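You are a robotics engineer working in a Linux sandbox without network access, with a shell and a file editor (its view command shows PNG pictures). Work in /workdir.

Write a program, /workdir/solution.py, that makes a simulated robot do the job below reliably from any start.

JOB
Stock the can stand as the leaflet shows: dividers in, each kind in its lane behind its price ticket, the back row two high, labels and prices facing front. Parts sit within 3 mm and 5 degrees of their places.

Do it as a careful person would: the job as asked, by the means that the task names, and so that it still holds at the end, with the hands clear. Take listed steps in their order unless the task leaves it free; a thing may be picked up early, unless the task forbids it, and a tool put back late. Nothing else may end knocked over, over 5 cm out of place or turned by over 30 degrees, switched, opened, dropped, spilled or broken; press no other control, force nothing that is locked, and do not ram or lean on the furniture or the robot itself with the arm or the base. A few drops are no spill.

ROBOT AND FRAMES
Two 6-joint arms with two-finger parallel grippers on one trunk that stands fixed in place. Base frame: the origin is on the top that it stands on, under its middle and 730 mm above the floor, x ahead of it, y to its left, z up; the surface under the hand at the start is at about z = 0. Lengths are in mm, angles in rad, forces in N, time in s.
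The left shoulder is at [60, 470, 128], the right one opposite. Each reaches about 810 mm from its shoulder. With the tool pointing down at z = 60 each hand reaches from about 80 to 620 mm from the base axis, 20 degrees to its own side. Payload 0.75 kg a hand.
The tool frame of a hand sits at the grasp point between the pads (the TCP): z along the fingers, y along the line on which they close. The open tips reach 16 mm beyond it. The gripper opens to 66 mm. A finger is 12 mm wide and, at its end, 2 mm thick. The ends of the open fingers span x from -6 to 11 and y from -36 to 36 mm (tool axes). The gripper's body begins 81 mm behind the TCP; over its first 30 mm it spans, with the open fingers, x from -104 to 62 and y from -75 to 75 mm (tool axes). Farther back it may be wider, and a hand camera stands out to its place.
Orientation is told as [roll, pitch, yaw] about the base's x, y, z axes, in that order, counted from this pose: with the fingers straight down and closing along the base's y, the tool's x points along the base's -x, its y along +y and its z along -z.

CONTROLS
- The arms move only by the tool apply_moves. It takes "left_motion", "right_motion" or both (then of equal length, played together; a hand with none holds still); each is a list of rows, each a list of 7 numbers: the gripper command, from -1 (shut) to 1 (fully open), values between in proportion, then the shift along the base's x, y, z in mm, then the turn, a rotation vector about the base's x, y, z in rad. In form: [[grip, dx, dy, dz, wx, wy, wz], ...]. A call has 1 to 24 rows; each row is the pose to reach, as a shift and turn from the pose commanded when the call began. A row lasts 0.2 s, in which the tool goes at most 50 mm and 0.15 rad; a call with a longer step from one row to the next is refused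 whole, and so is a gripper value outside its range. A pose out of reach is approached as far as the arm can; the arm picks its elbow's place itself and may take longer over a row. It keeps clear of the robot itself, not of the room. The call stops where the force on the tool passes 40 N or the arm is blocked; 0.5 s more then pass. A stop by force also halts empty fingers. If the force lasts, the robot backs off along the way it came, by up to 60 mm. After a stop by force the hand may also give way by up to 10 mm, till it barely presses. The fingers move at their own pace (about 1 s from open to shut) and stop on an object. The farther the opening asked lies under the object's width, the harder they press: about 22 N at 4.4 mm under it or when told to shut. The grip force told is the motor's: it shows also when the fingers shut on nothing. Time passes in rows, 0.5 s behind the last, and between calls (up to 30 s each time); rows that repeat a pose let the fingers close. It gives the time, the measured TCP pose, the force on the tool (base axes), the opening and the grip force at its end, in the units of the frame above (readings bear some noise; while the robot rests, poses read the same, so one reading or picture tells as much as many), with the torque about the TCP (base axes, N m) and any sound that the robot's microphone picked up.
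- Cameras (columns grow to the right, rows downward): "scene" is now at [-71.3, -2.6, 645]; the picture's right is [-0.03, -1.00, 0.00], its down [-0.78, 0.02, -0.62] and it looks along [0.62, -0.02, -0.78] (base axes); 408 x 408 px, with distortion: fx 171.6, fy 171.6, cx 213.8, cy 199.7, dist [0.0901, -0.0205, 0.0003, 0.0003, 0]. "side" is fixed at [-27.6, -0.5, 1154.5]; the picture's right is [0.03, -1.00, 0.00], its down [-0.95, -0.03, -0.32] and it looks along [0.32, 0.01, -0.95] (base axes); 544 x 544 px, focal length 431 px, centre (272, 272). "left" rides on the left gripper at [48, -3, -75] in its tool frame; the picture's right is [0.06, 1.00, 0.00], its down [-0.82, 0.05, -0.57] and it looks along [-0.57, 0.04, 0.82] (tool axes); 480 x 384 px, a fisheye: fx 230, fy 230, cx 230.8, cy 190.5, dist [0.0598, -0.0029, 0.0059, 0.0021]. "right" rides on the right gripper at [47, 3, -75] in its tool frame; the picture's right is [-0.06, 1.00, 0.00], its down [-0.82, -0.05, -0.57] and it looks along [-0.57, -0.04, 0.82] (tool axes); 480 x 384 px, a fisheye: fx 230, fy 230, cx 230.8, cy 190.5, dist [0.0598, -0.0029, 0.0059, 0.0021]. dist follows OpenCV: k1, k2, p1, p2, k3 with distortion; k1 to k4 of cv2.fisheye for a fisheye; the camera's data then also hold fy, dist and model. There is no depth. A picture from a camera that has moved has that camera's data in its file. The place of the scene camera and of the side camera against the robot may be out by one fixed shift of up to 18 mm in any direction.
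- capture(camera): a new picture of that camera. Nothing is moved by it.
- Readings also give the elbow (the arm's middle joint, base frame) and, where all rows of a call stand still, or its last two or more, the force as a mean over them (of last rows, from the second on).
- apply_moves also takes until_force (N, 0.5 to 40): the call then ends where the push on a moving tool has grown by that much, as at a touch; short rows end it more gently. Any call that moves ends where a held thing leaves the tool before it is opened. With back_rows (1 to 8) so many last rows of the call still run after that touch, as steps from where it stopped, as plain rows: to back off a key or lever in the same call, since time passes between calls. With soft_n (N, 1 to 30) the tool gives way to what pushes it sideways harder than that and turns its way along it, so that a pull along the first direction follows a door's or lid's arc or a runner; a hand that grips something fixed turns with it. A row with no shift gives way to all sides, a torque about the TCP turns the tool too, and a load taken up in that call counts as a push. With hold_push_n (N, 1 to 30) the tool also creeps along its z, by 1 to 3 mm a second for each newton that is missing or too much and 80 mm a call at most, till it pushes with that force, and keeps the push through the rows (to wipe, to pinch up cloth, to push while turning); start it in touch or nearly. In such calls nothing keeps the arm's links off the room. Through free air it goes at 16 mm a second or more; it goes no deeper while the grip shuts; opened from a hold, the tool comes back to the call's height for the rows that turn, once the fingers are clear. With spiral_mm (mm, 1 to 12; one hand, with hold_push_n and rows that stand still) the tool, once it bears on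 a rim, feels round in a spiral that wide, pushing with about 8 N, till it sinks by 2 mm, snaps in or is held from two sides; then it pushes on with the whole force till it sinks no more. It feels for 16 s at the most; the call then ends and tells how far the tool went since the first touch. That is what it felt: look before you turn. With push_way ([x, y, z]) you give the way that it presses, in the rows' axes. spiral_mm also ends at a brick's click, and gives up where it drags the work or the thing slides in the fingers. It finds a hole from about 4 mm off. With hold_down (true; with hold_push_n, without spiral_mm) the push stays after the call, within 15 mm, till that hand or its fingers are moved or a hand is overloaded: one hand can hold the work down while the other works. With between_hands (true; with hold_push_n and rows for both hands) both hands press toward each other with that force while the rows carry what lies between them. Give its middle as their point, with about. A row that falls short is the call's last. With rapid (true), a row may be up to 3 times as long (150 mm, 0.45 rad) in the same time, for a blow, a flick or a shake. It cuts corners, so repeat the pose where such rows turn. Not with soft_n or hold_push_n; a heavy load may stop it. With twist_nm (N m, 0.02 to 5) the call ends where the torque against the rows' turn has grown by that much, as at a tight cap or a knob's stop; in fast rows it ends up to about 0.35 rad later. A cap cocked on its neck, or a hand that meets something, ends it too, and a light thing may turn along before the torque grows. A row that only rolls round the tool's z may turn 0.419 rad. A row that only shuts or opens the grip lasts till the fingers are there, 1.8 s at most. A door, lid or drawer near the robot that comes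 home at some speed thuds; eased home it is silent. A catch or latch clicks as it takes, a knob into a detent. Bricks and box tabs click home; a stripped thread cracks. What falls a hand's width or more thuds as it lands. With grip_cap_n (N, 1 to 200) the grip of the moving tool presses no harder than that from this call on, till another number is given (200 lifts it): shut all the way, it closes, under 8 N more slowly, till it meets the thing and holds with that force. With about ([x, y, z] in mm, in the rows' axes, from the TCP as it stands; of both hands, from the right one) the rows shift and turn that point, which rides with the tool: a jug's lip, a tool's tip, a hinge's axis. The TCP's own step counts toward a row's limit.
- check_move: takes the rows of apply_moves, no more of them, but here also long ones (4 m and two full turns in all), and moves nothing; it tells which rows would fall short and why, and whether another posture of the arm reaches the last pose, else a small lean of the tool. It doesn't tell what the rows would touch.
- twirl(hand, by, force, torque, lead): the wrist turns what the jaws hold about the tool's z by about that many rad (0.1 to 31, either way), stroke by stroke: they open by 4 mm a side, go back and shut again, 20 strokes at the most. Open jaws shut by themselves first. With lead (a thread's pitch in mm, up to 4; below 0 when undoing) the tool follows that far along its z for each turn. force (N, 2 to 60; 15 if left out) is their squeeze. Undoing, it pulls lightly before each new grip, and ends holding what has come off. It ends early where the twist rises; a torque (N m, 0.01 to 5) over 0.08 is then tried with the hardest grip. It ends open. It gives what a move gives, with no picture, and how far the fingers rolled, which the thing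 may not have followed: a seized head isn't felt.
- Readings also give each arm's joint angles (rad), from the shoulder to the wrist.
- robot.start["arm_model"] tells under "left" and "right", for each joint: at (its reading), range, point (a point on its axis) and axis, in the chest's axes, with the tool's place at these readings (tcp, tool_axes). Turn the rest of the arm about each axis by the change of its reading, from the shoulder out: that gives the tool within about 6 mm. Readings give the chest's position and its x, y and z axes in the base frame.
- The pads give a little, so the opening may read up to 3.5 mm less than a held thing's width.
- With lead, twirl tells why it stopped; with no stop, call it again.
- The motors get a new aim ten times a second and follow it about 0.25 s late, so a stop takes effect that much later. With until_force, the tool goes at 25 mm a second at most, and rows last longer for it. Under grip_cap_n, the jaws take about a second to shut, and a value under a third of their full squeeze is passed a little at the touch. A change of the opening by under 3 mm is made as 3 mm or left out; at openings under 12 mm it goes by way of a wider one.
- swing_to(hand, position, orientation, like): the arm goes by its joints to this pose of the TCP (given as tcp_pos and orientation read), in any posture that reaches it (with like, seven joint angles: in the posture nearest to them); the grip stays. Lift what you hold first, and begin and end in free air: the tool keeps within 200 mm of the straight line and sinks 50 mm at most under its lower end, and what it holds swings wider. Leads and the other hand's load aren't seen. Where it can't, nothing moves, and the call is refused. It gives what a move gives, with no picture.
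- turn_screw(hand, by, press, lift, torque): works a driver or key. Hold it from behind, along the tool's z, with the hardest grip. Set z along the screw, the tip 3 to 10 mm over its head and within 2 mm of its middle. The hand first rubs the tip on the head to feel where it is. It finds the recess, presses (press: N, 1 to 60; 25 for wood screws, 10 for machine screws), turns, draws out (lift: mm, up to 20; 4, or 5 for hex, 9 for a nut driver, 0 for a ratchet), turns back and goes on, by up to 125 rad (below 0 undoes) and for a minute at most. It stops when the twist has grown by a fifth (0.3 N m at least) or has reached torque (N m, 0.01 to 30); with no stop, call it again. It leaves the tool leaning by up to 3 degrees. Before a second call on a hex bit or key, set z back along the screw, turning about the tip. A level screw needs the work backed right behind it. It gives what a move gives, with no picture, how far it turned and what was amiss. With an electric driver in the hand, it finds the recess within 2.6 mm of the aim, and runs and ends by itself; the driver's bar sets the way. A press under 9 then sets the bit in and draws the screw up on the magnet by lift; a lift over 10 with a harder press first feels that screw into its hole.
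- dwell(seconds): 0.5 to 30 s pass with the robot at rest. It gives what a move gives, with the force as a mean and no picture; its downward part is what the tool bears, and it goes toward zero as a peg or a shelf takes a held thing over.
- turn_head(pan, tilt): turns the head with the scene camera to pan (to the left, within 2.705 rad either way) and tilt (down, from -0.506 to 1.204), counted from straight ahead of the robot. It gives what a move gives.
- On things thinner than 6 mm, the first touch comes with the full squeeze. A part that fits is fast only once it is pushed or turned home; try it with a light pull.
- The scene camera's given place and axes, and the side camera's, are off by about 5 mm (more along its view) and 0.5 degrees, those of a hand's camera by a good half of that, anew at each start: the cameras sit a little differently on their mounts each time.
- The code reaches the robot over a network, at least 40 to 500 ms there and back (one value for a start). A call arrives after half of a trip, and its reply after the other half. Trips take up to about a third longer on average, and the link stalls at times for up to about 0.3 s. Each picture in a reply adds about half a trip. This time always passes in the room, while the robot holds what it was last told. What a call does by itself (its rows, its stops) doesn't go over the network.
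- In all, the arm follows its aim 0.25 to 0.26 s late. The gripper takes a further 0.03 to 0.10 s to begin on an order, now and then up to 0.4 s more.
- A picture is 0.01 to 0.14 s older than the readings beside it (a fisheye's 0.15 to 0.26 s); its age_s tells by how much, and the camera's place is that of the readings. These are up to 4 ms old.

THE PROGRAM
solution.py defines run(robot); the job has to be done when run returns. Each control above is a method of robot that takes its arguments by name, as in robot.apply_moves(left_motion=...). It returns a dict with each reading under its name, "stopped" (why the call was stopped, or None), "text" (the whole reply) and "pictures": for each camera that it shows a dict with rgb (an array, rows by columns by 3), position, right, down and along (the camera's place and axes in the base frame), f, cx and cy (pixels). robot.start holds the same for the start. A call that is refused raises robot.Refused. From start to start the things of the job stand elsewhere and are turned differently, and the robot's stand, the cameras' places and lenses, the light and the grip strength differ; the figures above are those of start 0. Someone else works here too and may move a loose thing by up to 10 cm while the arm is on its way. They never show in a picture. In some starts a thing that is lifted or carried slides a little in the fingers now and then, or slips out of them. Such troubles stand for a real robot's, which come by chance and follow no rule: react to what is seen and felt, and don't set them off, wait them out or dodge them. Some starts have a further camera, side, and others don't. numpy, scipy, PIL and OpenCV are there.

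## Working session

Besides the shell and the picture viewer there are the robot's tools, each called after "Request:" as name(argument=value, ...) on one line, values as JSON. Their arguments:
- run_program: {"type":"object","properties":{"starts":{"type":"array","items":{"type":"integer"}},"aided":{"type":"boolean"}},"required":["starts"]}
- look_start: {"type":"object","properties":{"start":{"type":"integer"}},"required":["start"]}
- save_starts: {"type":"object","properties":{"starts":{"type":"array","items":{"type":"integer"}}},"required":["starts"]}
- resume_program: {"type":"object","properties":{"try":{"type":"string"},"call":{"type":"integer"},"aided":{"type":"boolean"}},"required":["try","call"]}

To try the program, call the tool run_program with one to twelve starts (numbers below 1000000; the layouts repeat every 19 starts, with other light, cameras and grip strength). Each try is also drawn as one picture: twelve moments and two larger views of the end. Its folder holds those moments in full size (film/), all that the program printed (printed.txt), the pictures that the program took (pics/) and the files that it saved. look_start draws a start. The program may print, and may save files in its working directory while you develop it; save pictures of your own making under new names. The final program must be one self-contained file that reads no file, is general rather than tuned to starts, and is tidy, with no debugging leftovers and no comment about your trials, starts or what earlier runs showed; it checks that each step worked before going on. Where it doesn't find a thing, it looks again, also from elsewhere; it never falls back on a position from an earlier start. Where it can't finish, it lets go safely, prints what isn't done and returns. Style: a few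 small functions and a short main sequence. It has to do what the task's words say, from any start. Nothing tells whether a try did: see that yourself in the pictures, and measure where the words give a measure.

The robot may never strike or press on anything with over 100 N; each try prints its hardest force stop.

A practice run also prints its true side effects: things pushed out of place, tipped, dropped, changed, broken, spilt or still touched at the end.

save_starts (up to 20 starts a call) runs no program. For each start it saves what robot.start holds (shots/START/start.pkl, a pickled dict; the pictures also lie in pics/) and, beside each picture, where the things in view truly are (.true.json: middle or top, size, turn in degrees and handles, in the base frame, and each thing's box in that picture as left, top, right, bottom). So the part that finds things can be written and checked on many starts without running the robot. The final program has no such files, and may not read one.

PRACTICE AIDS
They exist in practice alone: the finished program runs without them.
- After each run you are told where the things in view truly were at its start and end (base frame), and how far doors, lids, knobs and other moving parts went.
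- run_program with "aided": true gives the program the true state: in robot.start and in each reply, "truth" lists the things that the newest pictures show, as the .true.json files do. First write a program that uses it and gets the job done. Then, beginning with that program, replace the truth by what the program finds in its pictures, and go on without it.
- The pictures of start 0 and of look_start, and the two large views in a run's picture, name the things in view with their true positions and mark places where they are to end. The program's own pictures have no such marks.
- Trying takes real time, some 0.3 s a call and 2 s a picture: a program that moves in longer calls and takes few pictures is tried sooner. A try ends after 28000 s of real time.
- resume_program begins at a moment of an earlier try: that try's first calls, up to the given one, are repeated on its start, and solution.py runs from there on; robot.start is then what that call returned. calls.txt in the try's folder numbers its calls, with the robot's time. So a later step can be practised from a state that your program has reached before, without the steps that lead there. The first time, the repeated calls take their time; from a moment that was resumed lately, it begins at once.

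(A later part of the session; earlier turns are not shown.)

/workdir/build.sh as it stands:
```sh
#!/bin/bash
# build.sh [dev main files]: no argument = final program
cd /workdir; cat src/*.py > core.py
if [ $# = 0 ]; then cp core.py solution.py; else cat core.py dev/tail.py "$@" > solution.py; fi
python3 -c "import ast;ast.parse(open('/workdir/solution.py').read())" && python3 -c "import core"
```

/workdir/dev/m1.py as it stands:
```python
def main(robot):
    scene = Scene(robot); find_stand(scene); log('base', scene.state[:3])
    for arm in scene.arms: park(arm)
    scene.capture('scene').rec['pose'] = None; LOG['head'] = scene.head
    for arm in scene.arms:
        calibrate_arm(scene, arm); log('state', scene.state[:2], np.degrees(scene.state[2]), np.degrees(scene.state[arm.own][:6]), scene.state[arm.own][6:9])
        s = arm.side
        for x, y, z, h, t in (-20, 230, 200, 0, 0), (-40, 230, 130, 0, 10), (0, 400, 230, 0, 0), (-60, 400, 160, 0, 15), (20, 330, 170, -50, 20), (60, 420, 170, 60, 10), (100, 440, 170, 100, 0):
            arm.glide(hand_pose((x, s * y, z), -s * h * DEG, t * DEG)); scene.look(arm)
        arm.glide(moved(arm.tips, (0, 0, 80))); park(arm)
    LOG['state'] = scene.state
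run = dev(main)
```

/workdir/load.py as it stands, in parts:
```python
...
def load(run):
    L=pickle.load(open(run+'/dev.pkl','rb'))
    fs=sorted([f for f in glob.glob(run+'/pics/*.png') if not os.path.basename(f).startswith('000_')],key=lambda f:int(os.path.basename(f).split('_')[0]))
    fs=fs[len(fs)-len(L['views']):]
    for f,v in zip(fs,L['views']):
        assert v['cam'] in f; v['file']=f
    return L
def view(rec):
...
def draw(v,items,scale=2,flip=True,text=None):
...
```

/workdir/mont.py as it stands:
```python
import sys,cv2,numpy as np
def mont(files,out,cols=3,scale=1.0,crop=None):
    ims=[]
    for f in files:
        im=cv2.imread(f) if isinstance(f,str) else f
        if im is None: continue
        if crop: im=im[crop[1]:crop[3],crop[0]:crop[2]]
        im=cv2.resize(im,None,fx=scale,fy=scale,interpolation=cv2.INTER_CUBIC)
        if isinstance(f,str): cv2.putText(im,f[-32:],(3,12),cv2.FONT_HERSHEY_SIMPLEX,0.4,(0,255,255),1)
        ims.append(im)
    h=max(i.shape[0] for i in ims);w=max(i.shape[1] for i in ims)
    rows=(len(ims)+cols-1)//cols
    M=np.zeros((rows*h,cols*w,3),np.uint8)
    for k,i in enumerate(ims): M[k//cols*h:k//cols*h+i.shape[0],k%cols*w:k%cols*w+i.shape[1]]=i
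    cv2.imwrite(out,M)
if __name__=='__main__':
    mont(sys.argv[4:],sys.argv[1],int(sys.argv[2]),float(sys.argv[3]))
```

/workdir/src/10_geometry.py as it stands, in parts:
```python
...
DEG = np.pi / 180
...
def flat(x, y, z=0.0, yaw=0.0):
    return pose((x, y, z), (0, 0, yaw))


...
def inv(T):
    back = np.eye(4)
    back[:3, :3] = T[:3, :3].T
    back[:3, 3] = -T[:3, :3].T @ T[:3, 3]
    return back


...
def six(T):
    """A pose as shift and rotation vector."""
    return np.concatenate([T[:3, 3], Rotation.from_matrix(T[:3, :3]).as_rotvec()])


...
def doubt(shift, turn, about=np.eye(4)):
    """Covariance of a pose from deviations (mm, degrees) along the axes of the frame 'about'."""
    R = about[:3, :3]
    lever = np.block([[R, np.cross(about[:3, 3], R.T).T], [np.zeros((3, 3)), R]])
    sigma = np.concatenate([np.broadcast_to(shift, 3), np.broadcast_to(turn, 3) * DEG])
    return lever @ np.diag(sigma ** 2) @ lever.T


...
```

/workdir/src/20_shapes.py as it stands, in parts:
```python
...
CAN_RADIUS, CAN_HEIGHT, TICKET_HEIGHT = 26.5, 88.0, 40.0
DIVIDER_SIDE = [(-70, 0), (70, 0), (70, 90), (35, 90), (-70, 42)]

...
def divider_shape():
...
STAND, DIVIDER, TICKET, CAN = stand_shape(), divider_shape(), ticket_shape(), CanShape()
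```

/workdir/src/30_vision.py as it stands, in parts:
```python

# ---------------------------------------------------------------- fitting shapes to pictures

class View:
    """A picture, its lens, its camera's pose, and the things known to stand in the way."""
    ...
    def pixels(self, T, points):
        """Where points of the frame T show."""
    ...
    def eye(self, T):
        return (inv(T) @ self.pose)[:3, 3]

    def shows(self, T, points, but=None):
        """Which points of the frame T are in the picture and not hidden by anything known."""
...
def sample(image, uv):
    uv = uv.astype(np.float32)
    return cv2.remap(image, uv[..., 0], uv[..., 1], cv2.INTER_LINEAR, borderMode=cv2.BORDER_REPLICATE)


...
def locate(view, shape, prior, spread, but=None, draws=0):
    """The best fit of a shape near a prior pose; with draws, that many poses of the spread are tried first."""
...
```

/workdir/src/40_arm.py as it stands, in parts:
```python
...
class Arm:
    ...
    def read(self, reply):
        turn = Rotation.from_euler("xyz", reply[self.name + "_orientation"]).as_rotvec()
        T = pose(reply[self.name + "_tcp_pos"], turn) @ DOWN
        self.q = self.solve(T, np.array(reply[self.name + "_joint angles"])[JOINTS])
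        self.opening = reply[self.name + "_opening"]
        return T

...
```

View /workdir/v/a.png

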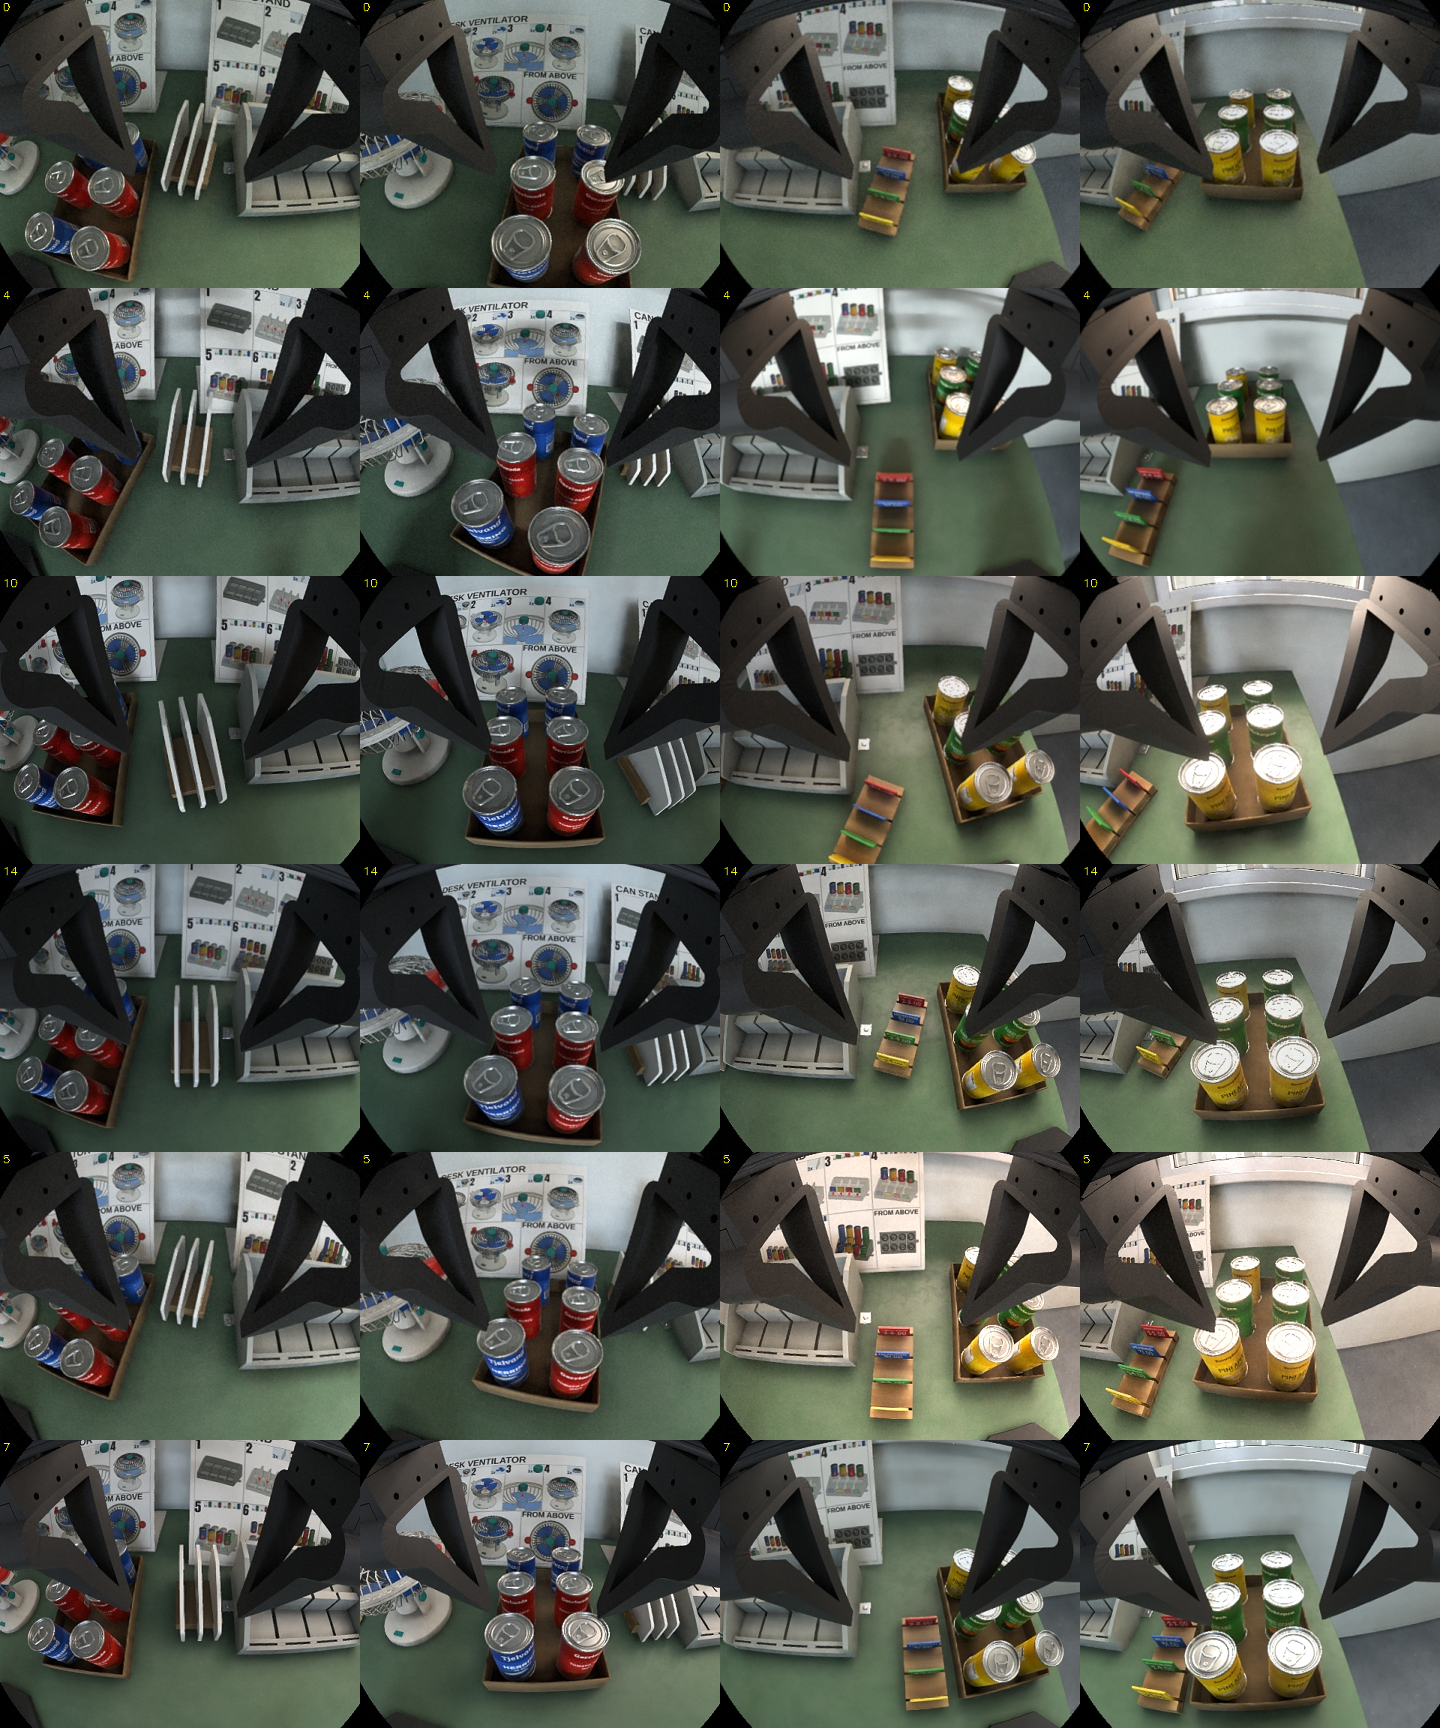

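```bash
cd /workdir && cat >> load.py <<'E'
KINDS={'herring can':'blue','pineapple can':'yellow','tomato paste can':'red','baked beans can':'green'}
def truth_parts(truth,base):
    out=[]
    for t in truth:
        n=t['name']; m=np.array(t['middle'],float); yaw=np.radians(t['turned_deg']+90)
        if n=='divider': s,k,h=DIVIDER,'white',45
        elif 'ticket' in n: s,k,h=TICKET,n.split()[0],20
        else: s,k,h=CAN,KINDS[n],44
        out.append((s,k,base@flat(m[0],m[1],m[2]-h,yaw)))
    return out
def base_of(state): return flat(state[0],state[1],0,state[2])
E
python3 - <<'E'
from load import *
L=load('runs/007_start1')
print(L['start']['truth'][0],L['start']['truth'][4],L['start']['truth'][8], len(L['start']['truth']))
print([len(v['truth']) for v in L['views']])
print([ (t['name'],t['middle']) for t in L['views'][8]['truth']])
E
```

```text
{'name': 'divider', 'centre': [371.0, 228.0, 52.0], 'size': [6.0, 140.0, 90.0], 'yaw': -79.0, 'tilt': 0, 'foot_top_z': [7.0, 97.0]} {'name': 'yellow price ticket', 'centre': [206.0, -214.0, 27.0], 'size': [50.0, 3.0, 40.0], 'yaw': -102.0, 'tilt': 0, 'foot_top_z': [7.0, 47.0]} {'name': 'pineapple can', 'centre': [241.0, -489.0, 48.0], 'size': [53.0, 53.0, 88.0], 'yaw': -50.0, 'tilt': 0, 'foot_top_z': [4.0, 92.0]} 16
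[16, 16, 16, 16, 16, 16, 16, 16, 16, 16, 16, 16, 16, 16, 16, 16, 16, 16, 16, 16, 16, 16, 16, 16]Traceback (most recent call last):
  File "<stdin>", line 5, in <module>
KeyError: 'middle'
```

```bash
cd /workdir && sed -i "s/t\['middle'\]/t['centre']/; s/t\['turned_deg'\]/t['yaw']/" load.py && cat >> load.py <<'E'
RUNS=['runs/007_start1','runs/007_start9']+[f'runs/008_start{s}' for s in (0,4,10,14,5,7)]
def all_truth(L):
    d={}
    for r in L['views']:
        for t in r['truth'] or []: d[(t['name'],)+tuple(t['centre'])]=t
    return list(d.values())
E
python3 - <<'E'
from load import *
for run in RUNS:
    L=load(run); print(run,len(all_truth(L)))
L=load(RUNS[0]); base=base_of(L['state'])
P=truth_parts(all_truth(L),base)
from mont import mont
ims=[]
for i in 5,6,8,11:
    v=view(L['views'][i]); items=[]
    v.around+=[(j,s,T,1.0) for j,(s,k,T) in enumerate(P)]
    keys=[a[0] for a in v.around[1:]]
    for key,(s,k,T) in zip(keys,P):
        f=locate(v,s,T,doubt((3,3,0.5),(.2,.2,2 if s is not CAN else .01)),key)
        if f.amount>15: print(i,k,'%.2f %.0f'%(f.support,f.amount),six(inv(T)@f.pose)[:3],np.degrees(six(inv(T)@f.pose)[5]).round(1)); items.append((s,f.pose,(255,0,255)))
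    ims.append(draw(v,items,2))
mont(ims,'v/a.png',2,0.9)
E
```

```text
runs/007_start1 16
runs/007_start9 16
runs/008_start0 16
runs/008_start4 16
runs/008_start10 16
runs/008_start14 16
runs/008_start5 16
runs/008_start7 16
5 white 0.79 60 [0.6 3.4 0.1] 2.9
5 white 0.85 54 [-0.1  2.4  0.1] 2.3
5 white 0.86 48 [0.5 2.5 0.1] 1.6
5 red 0.38 18 [ 1.3 -0.5  0. ] 0.5
5 red 0.49 22 [ 1.2 -0.   0. ] -0.0
5 blue 0.34 30 [-0.2  2.4  0.1] 0.0
6 white 0.49 79 [0.1 1.7 0.1] 0.3
6 white 0.52 79 [-0.1  1.4  0. ] 0.0
6 white 0.65 78 [1.4 1.7 0. ] 0.3
6 blue 0.41 51 [-0.  -0.9  0.1] -0.0
6 red 0.53 32 [-0.7 -1.1 -0.1] 0.0
6 blue 0.67 20 [-0.7  1.1  0. ] -0.0
6 red 0.67 27 [0.5 4.1 0.1] 0.0
8 white 0.82 37 [-0.3  0.9 -0. ] -1.8
8 white 0.78 37 [-0.7  0.4 -0. ] -2.1
8 white 0.71 37 [-0.2  0.7 -0. ] -2.0
8 blue 0.71 45 [1.4 1.9 0.2] 0.0
8 red 0.67 43 [1.3 1.8 0.2] -0.0
8 blue 0.57 38 [-0.3  2.1  0.2] -0.0
8 red 0.70 44 [1.  2.7 0.1] 0.0
8 blue 0.62 39 [-1.4  3.6  0.1] -0.0
11 white 0.54 53 [1.4 0.2 0.1] 1.9
11 white 0.49 43 [-1.4  0.6 -0. ] 0.7
11 white 0.48 41 [-0.1  0.5 -0. ] 0.9
11 red 0.52 53 [0.6 2.3 0.1] 0.0
11 blue 0.52 57 [-0.8  1.9  0.2] -0.0
11 red 0.60 50 [-0.1  2.6  0.9] -0.0
11 blue 0.60 59 [-2.1  3.   0.4] -0.0
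```

View /workdir/v/a.png

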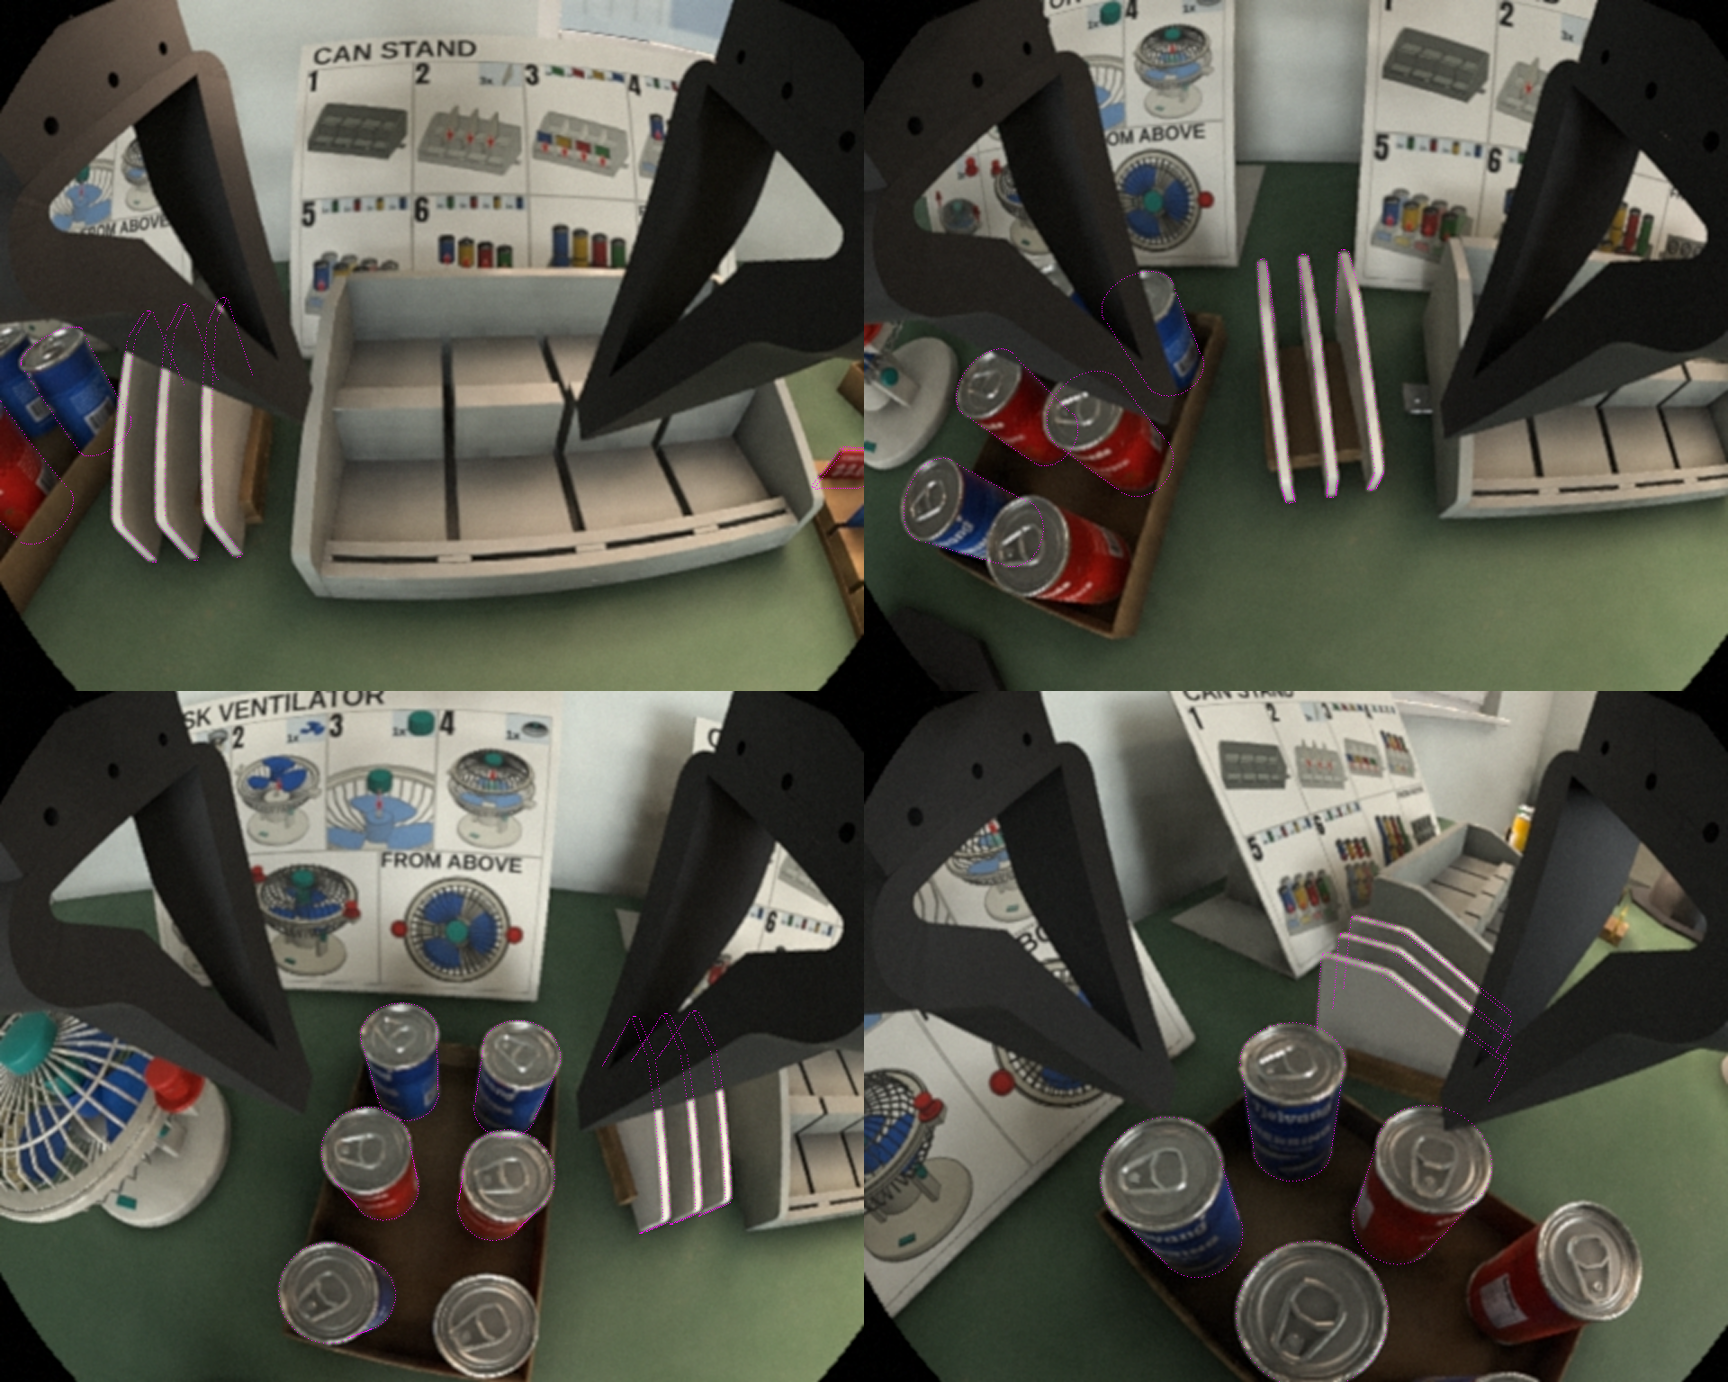

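```bash
cd /workdir && cat > t1.py <<'E'
from load import *
from scipy.optimize import least_squares
# joint fit of the divider's profile over views and runs
data=[]
for run in RUNS:
    L=load(run); base=base_of(L['state']); P=truth_parts(all_truth(L),base)
    vs=[]
    for r in L['views']:
        if r['cam']=='left' and 'mount' in r:
            v=view(r); v.around+=[(j,s,T,1.0) for j,(s,k,T) in enumerate(P)]; vs.append(v)
    data.append((P,vs))
def mk(h0,knee,top=90):
    core.DIVIDER_SIDE[:]=[(-70,0),(70,0),(70,top),(knee,top),(-70,h0)]
    return divider_shape()
def score(h0,knee,top=90):
    sh=mk(h0,knee,top); tot=0;n=0;dy=[]
    for P,vs in data[:5]:
        for j,(s,k,T) in enumerate(P[:3]):
            ys=[]
            for v in vs:
                key=v.around[1+j][0]
                f=locate(v,sh,T,doubt((2,2,0.4),(.3,.2,0.6)),key)
                if f.amount>30: tot+=f.support*f.amount;n+=f.amount; ys.append(np.degrees(six(inv(T)@f.pose)[5]))
            dy.append(np.std(ys))
    return tot/n,np.mean(dy)
for h0 in 33,36,39,42:
    print(h0,[tuple(np.round(score(h0,k),3).tolist()) for k in (22,28,34,40)])
E
time python3 t1.py
```

```text
33 [(0.69, 0.553), (0.717, 0.552), (0.677, 0.404), (0.612, 0.408)]
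36 [(0.742, 0.366), (0.758, 0.32), (0.696, 0.29), (0.629, 0.418)]
39 [(0.779, 0.166), (0.773, 0.158), (0.692, 0.305), (0.62, 0.475)]
42 [(0.785, 0.299), (0.761, 0.357), (0.676, 0.439), (0.605, 0.509)]
real	0m18.511s
user	0m18.541s
sys	0m0.152s
```

```bash
cd /workdir && sed -i '/^for h0 in/,$d' t1.py && cat >> t1.py <<'E'
for h0 in 39,40,41:
    print(h0,[tuple(np.round(score(h0,k),3).tolist()) for k in (19,22,24,26)])
print([tuple(np.round(score(40,24,t),3).tolist()) for t in (89,89.5,90.5)])
E
python3 t1.py
```

```text
39 [(0.741, 0.22), (0.779, 0.166), (0.789, 0.14), (0.788, 0.137)]
40 [(0.749, 0.202), (0.785, 0.17), (0.794, 0.163), (0.789, 0.172)]
41 [(0.756, 0.224), (0.787, 0.227), (0.795, 0.234), (0.787, 0.25)]
[(0.786, 0.238), (0.792, 0.197), (0.795, 0.141)]
```

```bash
cd /workdir && sed -i 's/(35, 90), (-70, 42)/(24.5, 90), (-70, 40)/' src/20_shapes.py && ./build.sh dev/m1.py && cat > lab.py <<'E'
from load import *
from mont import mont
TH=np.arange(-180,180,1.0)*DEG; ZZ=np.arange(87.5,0,-0.5)
def unwrap(v,T,key,R=26.0):
    th,z=np.meshgrid(TH,ZZ); n=np.stack([-np.cos(th),-np.sin(th),0*th],-1)
    p=n*R+np.stack([0*z,0*z,z],-1)
    to=v.eye(T)-p; d=np.linalg.norm(to,axis=-1); c=(to*n).sum(-1)/d
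    ok=(c>0.2); ok[ok]=v.shows(T,p[ok],key)
    im=sample(v.rgb.astype(np.float32),v.pixels(T,p))
    return im,ok*(c*230/d)**2*(230/d)
def collect(run):
    L=load(run); base=base_of(L['state']); P=truth_parts(all_truth(L),base)
    out=[]
    for r in L['views']:
        if 'mount' not in r: continue
        v=view(r); v.around+=[(j,s,T,2.0) for j,(s,k,T) in enumerate(P)]
        for a,(s,k,T) in zip(v.around[1:],P):
            if s is not CAN: continue
            f=locate(v,s,T,doubt((2.5,2.5,0.5),(.2,.2,.01)),a[0])
            if f.amount>45 and f.support>0.5:
                out.append((k,run,r['file'],a[0])+unwrap(v,f.pose,a[0]))
    return out
if __name__=='__main__':
    D=[x for run in RUNS for x in collect(run)]
    ims=[]
    for kind in 'blue','yellow','red','green':
        d=[x for x in D if x[0]==kind]; print(kind,len(d))
        W=sum(x[5] for x in d); im=sum(x[4]*x[5][...,None] for x in d)/(W[...,None]+1e-6)
        ims.append(np.clip(im*(1.5 if kind in('blue','red') else 1),0,255).astype(np.uint8)[...,::-1])
    mont(ims,'v/a.png',2,2)
E
time python3 lab.py
```

```text
blue 55
yellow 29
red 41
green 24
real	0m22.151s
user	0m35.959s
sys	0m1.350s
```

View /workdir/v/a.png

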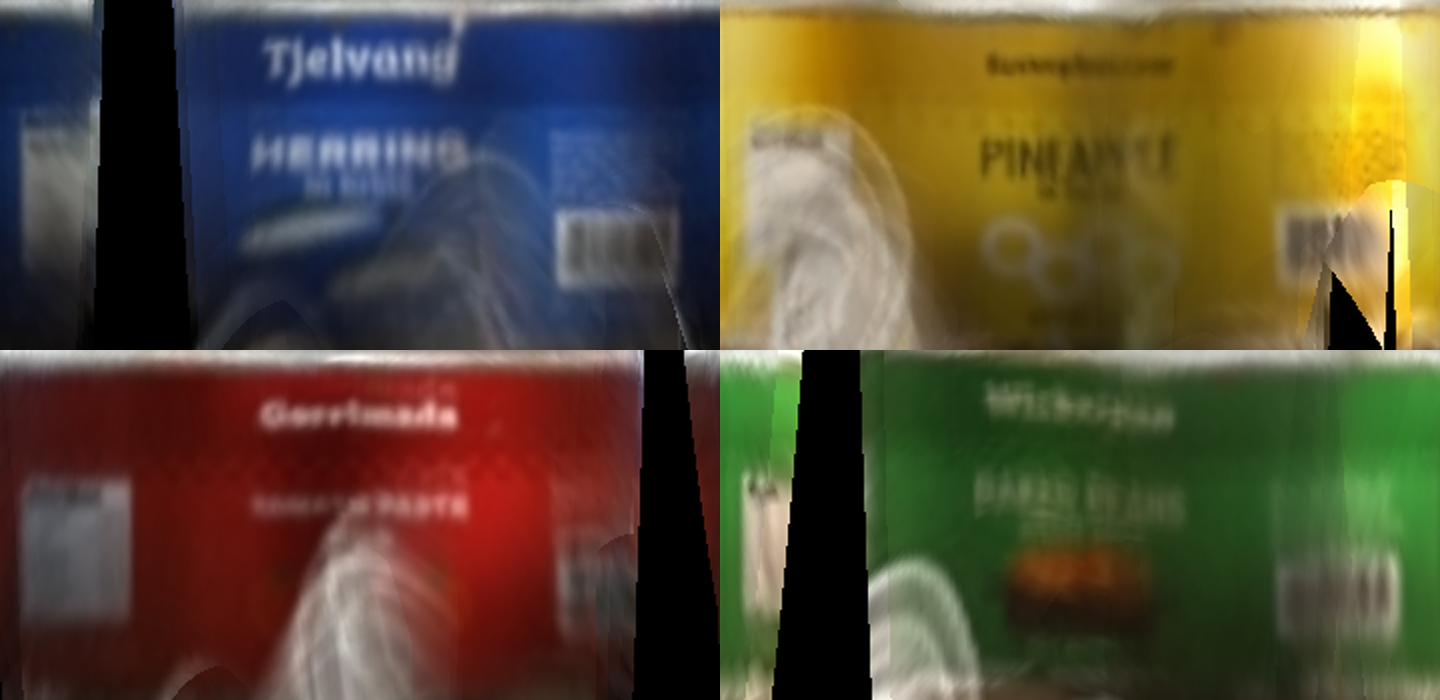

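```bash
cd /workdir
cat > t2.py <<'E'
from load import *
import collections
S=collections.defaultdict(list)
for run in RUNS:
    L=load(run); base=base_of(L['state']); P=truth_parts(all_truth(L),base)
    for r in L['views']:
        if 'mount' not in r: continue
        v=view(r); v.around+=[(j,s,T,2.0) for j,(s,k,T) in enumerate(P)]
        hsv=cv2.cvtColor(cv2.GaussianBlur(v.rgb,(0,0),0.7).astype(np.float32)/255,cv2.COLOR_RGB2HSV)
        def add(name,T,p,key):
            p=np.array(p,float); ok=v.shows(T,p,key)
            if ok.sum()>2:
                u=v.pixels(T,p[ok]).round().astype(int); x=hsv[u[:,1],u[:,0]].copy(); x[:,0]=(x[:,0]+60)%360-60; S[name].append(np.median(x,0))
        for a,(s,k,T) in zip(v.around[1:],P):
            e=v.eye(T)
            if np.linalg.norm(e)>450: continue
            if s is CAN:
                if np.hypot(*e[:2])>70:
                    an=np.arctan2(e[1],e[0])+np.linspace(-.8,.8,9); add('can '+k,T,[(26*np.cos(t),26*np.sin(t),z) for t in an for z in (60,63,80)],a[0])
                add('lid',T,[(15*np.cos(t),15*np.sin(t),86) for t in range(6)],a[0])
            elif s is TICKET:
                if abs(e[0])>60: add('tk '+k,T,[(1.5*np.sign(e[0]),y,z) for y in range(-18,19,6) for z in (18,24,30,35)],a[0])
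                add('rack',T,[(x,y,15) for x in (-12,-20) for y in (-15,0,15)],a[0])
            else: add('divtop',T,[(x,0,min(90,40+(x+70)*50/94.5)) for x in range(-60,60,10)],a[0])
        add('table'+r['cam'],np.eye(4),[(-x,y,0) for x in (40,60,80) for y in (-100,-50,0,50,100)],None)
np.set_printoptions(precision=2)
for k in sorted(S):
    x=np.array(S[k]); print(k,len(x),'H',np.percentile(x[:,0],[2,10,50,90,98]).round(),'S',np.percentile(x[:,1],[2,10,50,90,98]),'V',np.percentile(x[:,2],[2,50,98]))
E
python3 t2.py
```

```text
can blue 139 H [219. 220. 222. 226. 228.] S [0.28 0.47 0.72 0.81 0.85] V [0.14 0.29 0.52]
can green 76 H [ 54.  75. 102. 114. 120.] S [0.23 0.36 0.55 0.67 0.74] V [0.18 0.29 0.6 ]
can red 104 H [-1.  1.  3.  7. 11.] S [0.45 0.61 0.86 0.9  0.91] V [0.16 0.29 0.5 ]
can yellow 99 H [39. 41. 45. 48. 50.] S [0.41 0.7  0.9  0.97 0.99] V [0.35 0.54 0.99]
divtop 217 H [ 34.  40.  96. 186. 191.] S [0.02 0.03 0.05 0.12 0.19] V [0.22 0.68 0.92]
lid 399 H [ 25.  32.  60. 174. 192.] S [0.   0.02 0.06 0.15 0.2 ] V [0.26 0.44 1.  ]
rack 228 H [ 23.  27.  32.  64. 113.] S [0.25 0.34 0.48 0.58 0.69] V [0.18 0.42 0.83]
tableleft 55 H [ 77.  80. 107. 122. 123.] S [0.17 0.2  0.21 0.27 0.29] V [0.32 0.45 0.62]
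tableright 56 H [ 84.  85. 104. 117. 120.] S [0.2  0.21 0.24 0.28 0.28] V [0.34 0.41 0.61]
tk blue 45 H [188. 211. 217. 224. 227.] S [0.23 0.29 0.4  0.49 0.57] V [0.22 0.35 0.62]
tk green 40 H [ 77.  85. 102. 112. 116.] S [0.37 0.4  0.46 0.59 0.6 ] V [0.26 0.35 0.58]
tk red 57 H [-3. -0.  4.  8. 19.] S [0.47 0.53 0.58 0.7  0.82] V [0.27 0.45 0.9 ]
tk yellow 33 H [42. 43. 49. 52. 53.] S [0.7  0.76 0.83 0.92 0.94] V [0.48 0.61 0.99]
```

```bash
cd /workdir && python3 - <<'E'
from load import *
import json
st=pickle.load(open('stands.pkl','rb'))
LAY={}
for s in sorted(st):
    x=st[s]; T=x if isinstance(x,np.ndarray) and x.shape==(4,4) else None
    if T is None: print(type(x),x); break
    tr={}
    for f in glob.glob(f'shots/{s}/pics/*.true.json'):
        j=json.load(open(f)); j=j if isinstance(j,list) else [v for v in j.values() if isinstance(v,list)][0]
        for t in j: tr[(t['name'],)+tuple(t['centre'])]=t
    base=inv(flat(T[0,3],T[1,3])); P=truth_parts(tr.values(),base); LAY[s]=(base,P)
    def rng(f): 
        p=np.array([T[:2,3] for sh,k,T in P if f(sh,k)]); return '%4.0f..%4.0f,%4.0f..%4.0f'%(p[:,0].min(),p[:,0].max(),p[:,1].min(),p[:,1].max())
    print('%2d'%s,len(P),T[:2,3].round(),'div',rng(lambda s,k:s is DIVIDER),'tk',rng(lambda s,k:s is TICKET),'L',rng(lambda s,k:s is CAN and k in('red','blue')),'R',rng(lambda s,k:s is CAN and k not in('red','blue')))
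pickle.dump({s:(b,[({id(CAN):'CAN',id(DIVIDER):'DIVIDER',id(TICKET):'TICKET'}[id(sh)],k,T) for sh,k,T in P]) for s,(b,P) in LAY.items()},open('layouts.pkl','wb'))
E
```

```text
Traceback (most recent call last):
  File "<stdin>", line 15, in <module>
TypeError: not all arguments converted during string formatting
```

```bash
cd /workdir && python3 - <<'E'
from load import *
import json
st=pickle.load(open('stands.pkl','rb'))
LAY={}
for s in sorted(st):
    T=st[s]
    tr={}
    for f in glob.glob(f'shots/{s}/pics/*.true.json'):
        j=json.load(open(f)); j=j if isinstance(j,list) else [v for v in j.values() if isinstance(v,list)][0]
        for t in j: tr[(t['name'],)+tuple(t['centre'])]=t
    base=inv(flat(T[0,3],T[1,3])); P=truth_parts(tr.values(),base); LAY[s]=(base,P)
    def rng(f): 
        p=np.array([T[:2,3] for sh,k,T in P if f(sh,k)]); return '%4.0f..%4.0f,%4.0f..%4.0f'%(p[:,0].min(),p[:,0].max(),p[:,1].min(),p[:,1].max())
    print(s,len(P),T[:2,3].round(),'div',rng(lambda s,k:s is DIVIDER),'tk',rng(lambda s,k:s is TICKET),'L',rng(lambda s,k:s is CAN and k in('red','blue')),'R',rng(lambda s,k:s is CAN and k not in('red','blue')))
pickle.dump({s:(b,[({id(CAN):'CAN',id(DIVIDER):'DIVIDER',id(TICKET):'TICKET'}[id(sh)],k,T) for sh,k,T in P]) for s,(b,P) in LAY.items()},open('layouts.pkl','wb'))
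E
```

```text
Traceback (most recent call last):
  File "<stdin>", line 14, in <module>
  File "<stdin>", line 13, in rng
IndexError: too many indices for array: array is 1-dimensional, but 2 were indexed
```

```bash
cd /workdir && python3 - <<'E'
import pickle,glob,json
st=pickle.load(open('stands.pkl','rb')); print(list(st)[:30])
f=glob.glob('shots/0/pics/*.true.json'); print(f); print(open(f[0]).read()[:300])
E
```

```text
[(0, 'scene'), (0, 'side'), (1, 'scene'), (1, 'side'), (3, 'scene'), (3, 'side'), (4, 'scene'), (4, 'side'), (5, 'scene'), (5, 'side'), (6, 'scene'), (6, 'side'), (7, 'scene'), (7, 'side'), (8, 'scene'), (8, 'side'), (9, 'scene'), (9, 'side'), (10, 'scene'), (10, 'side'), (11, 'scene'), (11, 'side'), (12, 'scene'), (12, 'side'), (13, 'scene'), (13, 'side'), (14, 'scene'), (14, 'side'), (15, 'scene'), (15, 'side')]
['shots/0/pics/000_side.true.json', 'shots/0/pics/000_scene.true.json', 'shots/0/pics/000_right.true.json', 'shots/0/pics/000_left.true.json']
{"time_s": 0.0, "things": [{"name": "divider", "centre": [401.0, 224.0, 52.0], "size": [6.0, 140.0, 90.0], "yaw": -102.0, "tilt": 0, "foot_top_z": [7.0, 97.0], "box": [183, 219, 201, 277]}, {"name": "divider", "centre": [396.0, 197.0, 52.0], "size": [6.0, 140.0, 90.0], "yaw": -102.0, "tilt": 0, "foo
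```

```bash
cd /workdir && python3 - <<'E'
from load import *
import json
st=pickle.load(open('stands.pkl','rb'))
LAY={}
for s in sorted({k[0] for k in st}):
    T=np.mean([v for k,v in st.items() if k[0]==s],0)
    tr={}
    for f in glob.glob(f'shots/{s}/pics/*.true.json'):
        j=json.load(open(f))['things']
        for t in j: tr[(t['name'],)+tuple(t['centre'])]=t
    base=inv(flat(T[0,3],T[1,3])); P=truth_parts(tr.values(),base); LAY[s]=(base,P)
    def rng(f): 
        p=np.array([T[:2,3] for sh,k,T in P if f(sh,k)]); return '%4.0f..%4.0f,%4.0f..%4.0f'%(p[:,0].min(),p[:,0].max(),p[:,1].min(),p[:,1].max())
    print(s,len(P),T[:2,3].round(),'div',rng(lambda s,k:s is DIVIDER),'tk',rng(lambda s,k:s is TICKET),'L',rng(lambda s,k:s is CAN and k in('red','blue')),'R',rng(lambda s,k:s is CAN and k not in('red','blue')))
pickle.dump({s:(b,[({id(CAN):'CAN',id(DIVIDER):'DIVIDER',id(TICKET):'TICKET'}[id(sh)],k,T) for sh,k,T in P]) for s,(b,P) in LAY.items()},open('layouts.pkl','wb'))
E
```

```text
0 16 [292. -21.] div   98.. 109, 190.. 245 tk  -12.. 103,-227..-193 L  -70..  96, 326.. 411 R   61.. 235,-450..-368
1 16 [294. -11.] div   77..  88, 184.. 239 tk  -88..  29,-228..-203 L  -45.. 120, 335.. 436 R  -53.. 112,-478..-377
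3 16 [235. -27.] div   67..  70, 227.. 283 tk  -30..  88,-217..-196 L   -2.. 163, 361.. 467 R  -22.. 149,-413..-330
4 16 [307. -87.] div   84..  89, 210.. 266 tk -103..  17,-207..-201 L  -64..  95, 351.. 477 R  114.. 285,-417..-334
5 16 [280. -83.] div  156.. 167, 209.. 264 tk  -54..  65,-207..-198 L    3.. 167, 349.. 454 R   -1.. 175,-450..-368
6 16 [310. -85.] div  150.. 161, 219.. 274 tk   16.. 136,-227..-225 L  -29.. 137, 358.. 445 R   87.. 252,-446..-342
7 16 [303. -80.] div   80..  85, 183.. 239 tk  -81..  39,-254..-252 L  -34.. 139, 362.. 453 R  -48.. 118,-425..-341
8 16 [307. -22.] div   86..  89, 189.. 245 tk   18.. 136,-227..-208 L  -12.. 147, 329.. 457 R  -54.. 114,-472..-389
9 16 [281. -34.] div   34..  47, 194.. 248 tk   59.. 178,-220..-214 L   12.. 188, 355.. 448 R  -46.. 121,-413..-330
10 16 [ 309. -136.] div   10..  25, 208.. 262 tk -121.. -10,-186..-138 L  -61.. 111, 384.. 473 R  -19.. 146,-413..-312
11 16 [282. -22.] div  105.. 118, 191.. 246 tk  -20..  99,-247..-234 L  -43.. 117, 335.. 459 R    6.. 171,-453..-347
12 16 [287. -23.] div  -36..  -8, 162.. 210 tk    1.. 118,-242..-213 L  -38.. 128, 354.. 445 R   33.. 194,-459..-341
13 16 [253. -32.] div  -15..  12, 219.. 268 tk  -14.. 104,-224..-205 L  -13.. 160, 378.. 469 R    2.. 175,-444..-361
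14 16 [304. -42.] div   47..  52, 200.. 256 tk   13.. 128,-231..-194 L  -57.. 109, 372.. 464 R  -31.. 135,-413..-329
15 16 [291. -44.] div   17..  30, 241.. 295 tk   20.. 139,-210..-201 L  -42.. 133, 395.. 487 R  -47.. 118,-402..-301
16 16 [293. -92.] div   29..  36, 217.. 273 tk  -60..  50,-246..-196 L  -33.. 132, 381.. 467 R  -29.. 135,-444..-340
17 16 [302. -24.] div   88..  98, 194.. 250 tk -113.. -15,-254..-185 L   -6.. 157, 352.. 467 R    6.. 174,-459..-376
18 16 [283. -30.] div   94.. 110, 201.. 254 tk  -38..  81,-235..-222 L  -76..  88, 355.. 466 R  -47.. 123,-443..-360
```

```bash
cd /workdir && cat > t3.py <<'E'
from load import *
from mont import mont
LAY=pickle.load(open('layouts.pkl','rb'))
ims=[]
for s,(base,P) in LAY.items():
    st=pickle.load(open(f'shots/{s}/start.pkl','rb'))
    if 'side' not in st['pictures']: continue
    v=View(st['pictures']['side']); v.pose=base@v.told
    y,x=np.meshgrid(np.arange(760,200,-2.),np.arange(420,-200,-2.))
    im=sample(v.rgb,v.pixels(np.eye(4),np.stack([x,y,0*x+165],-1)))[...,::-1].copy()
    im=np.clip(im*1.3,0,255).astype(np.uint8)
    for sh,k,T in P:
        if sh=='CAN': cv2.circle(im,(int((760-T[1,3])/2),int((420-T[0,3])/2)),13,(255,0,255),1)
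    cv2.putText(im,str(s),(3,14),0,0.5,(0,255,255)); ims.append(im)
mont(ims,'v/a.png',6)
E
python3 t3.py
```

```text
(no output)
```

View /workdir/v/a.png

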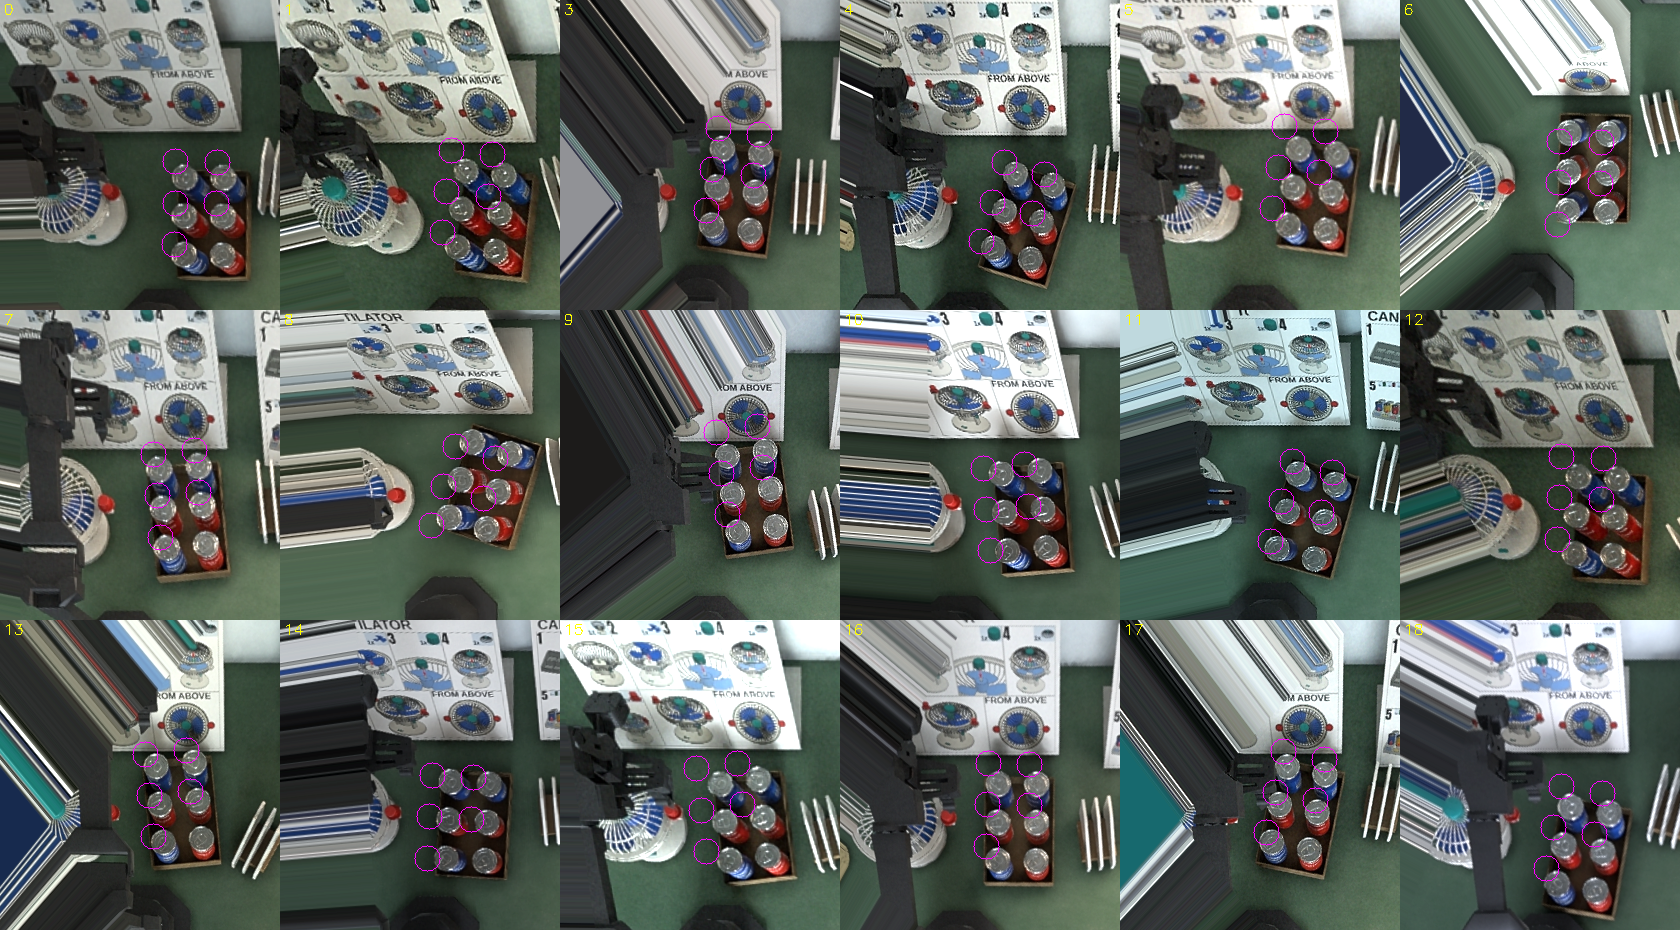

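```bash
cd /workdir && cat > t4.py <<'E'
from load import *
from mont import mont
# plane sweep by colour consistency for knob, cap; leaflets by NCC
for run in RUNS:
    L=load(run); vs=[view(r) for r in L['views'] if r['cam']=='left' and 'mount' in r]
    g=np.stack(np.meshgrid(np.arange(-60,140,3.),np.arange(500,720,3.),np.arange(100,260,3.),indexing='ij'),-1).reshape(-1,3)
    out=[]
    for lo,hi in (-12,14),(160,190):
        yes=np.zeros(len(g));no=yes.copy()
        for v in vs:
            h=cv2.cvtColor(v.rgb.astype(np.float32)/255,cv2.COLOR_RGB2HSV); H=(h[...,0]+60)%360-60
            m=(H>lo)&(H<hi)&(h[...,1]>.5); ok=v.shows(np.eye(4),g,STAND); u=v.pixels(np.eye(4),g[ok]).round().astype(int)
            x=m[u[:,1],u[:,0]]; yes[ok]+=x; no[ok]+=~x
        sc=yes-2*no; p=g[sc>=max(2,sc.max()-.5)]; out.append((p.min(0),p.max(0)) if len(p) else None)
    print(run[-7:],'knob',*(out[0] or []),'cap',*(out[1] or []))
    # leaflets
    allv=[view(r) for r in L['views'] if 'mount' in r]
    for name,y0,y1 in ('stand',-120,120),('fan',360,520):
        best=[]
        for x0 in range(170,290,6):
          for lean in range(12,40,3):
            y,z=np.meshgrid(np.arange(y0,y1,5.),np.arange(60,260,5.)); p=np.stack([x0+z*np.tan(lean*DEG),y,z],-1).reshape(-1,3)
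            A=[]
            for v in allv[:6] if name=='stand' else allv[3:10]:
                ok=v.shows(np.eye(4),p); t=sample(v.tones[...,0],v.pixels(np.eye(4),p)[None])[0]; A.append((ok,t))
            c=[np.corrcoef(a[1][a[0]&b[0]],b[1][a[0]&b[0]])[0,1] for a,b in itertools.combinations(A,2) if (a[0]&b[0]).sum()>150]
            best.append((round(np.mean(c),2) if c else 0,x0,lean))
        print('    ',name,max(best))
    if run==RUNS[3]: break
E
time python3 t4.py
```

```text
_start1 knob [ 36. 527. 106.] [ 66. 608. 157.] cap
     stand (np.float64(0.97), 212, 27)
     fan (np.float64(0.96), 236, 27)
_start9 knob [ 30. 515. 106.] [ 66. 608. 166.] cap
     stand (np.float64(0.97), 212, 30)
     fan (np.float64(0.92), 236, 27)
_start0 knob [ 48. 548. 109.] [ 69. 605. 133.] cap
     stand (np.float64(0.98), 200, 30)
     fan (np.float64(0.95), 236, 27)
_start4 knob [ 33. 527. 100.] [ 69. 611. 160.] cap
     stand (np.float64(0.85), 200, 30)
     fan (np.float64(0.87), 224, 30)
real	0m41.461s
user	0m46.357s
sys	0m0.408s
```

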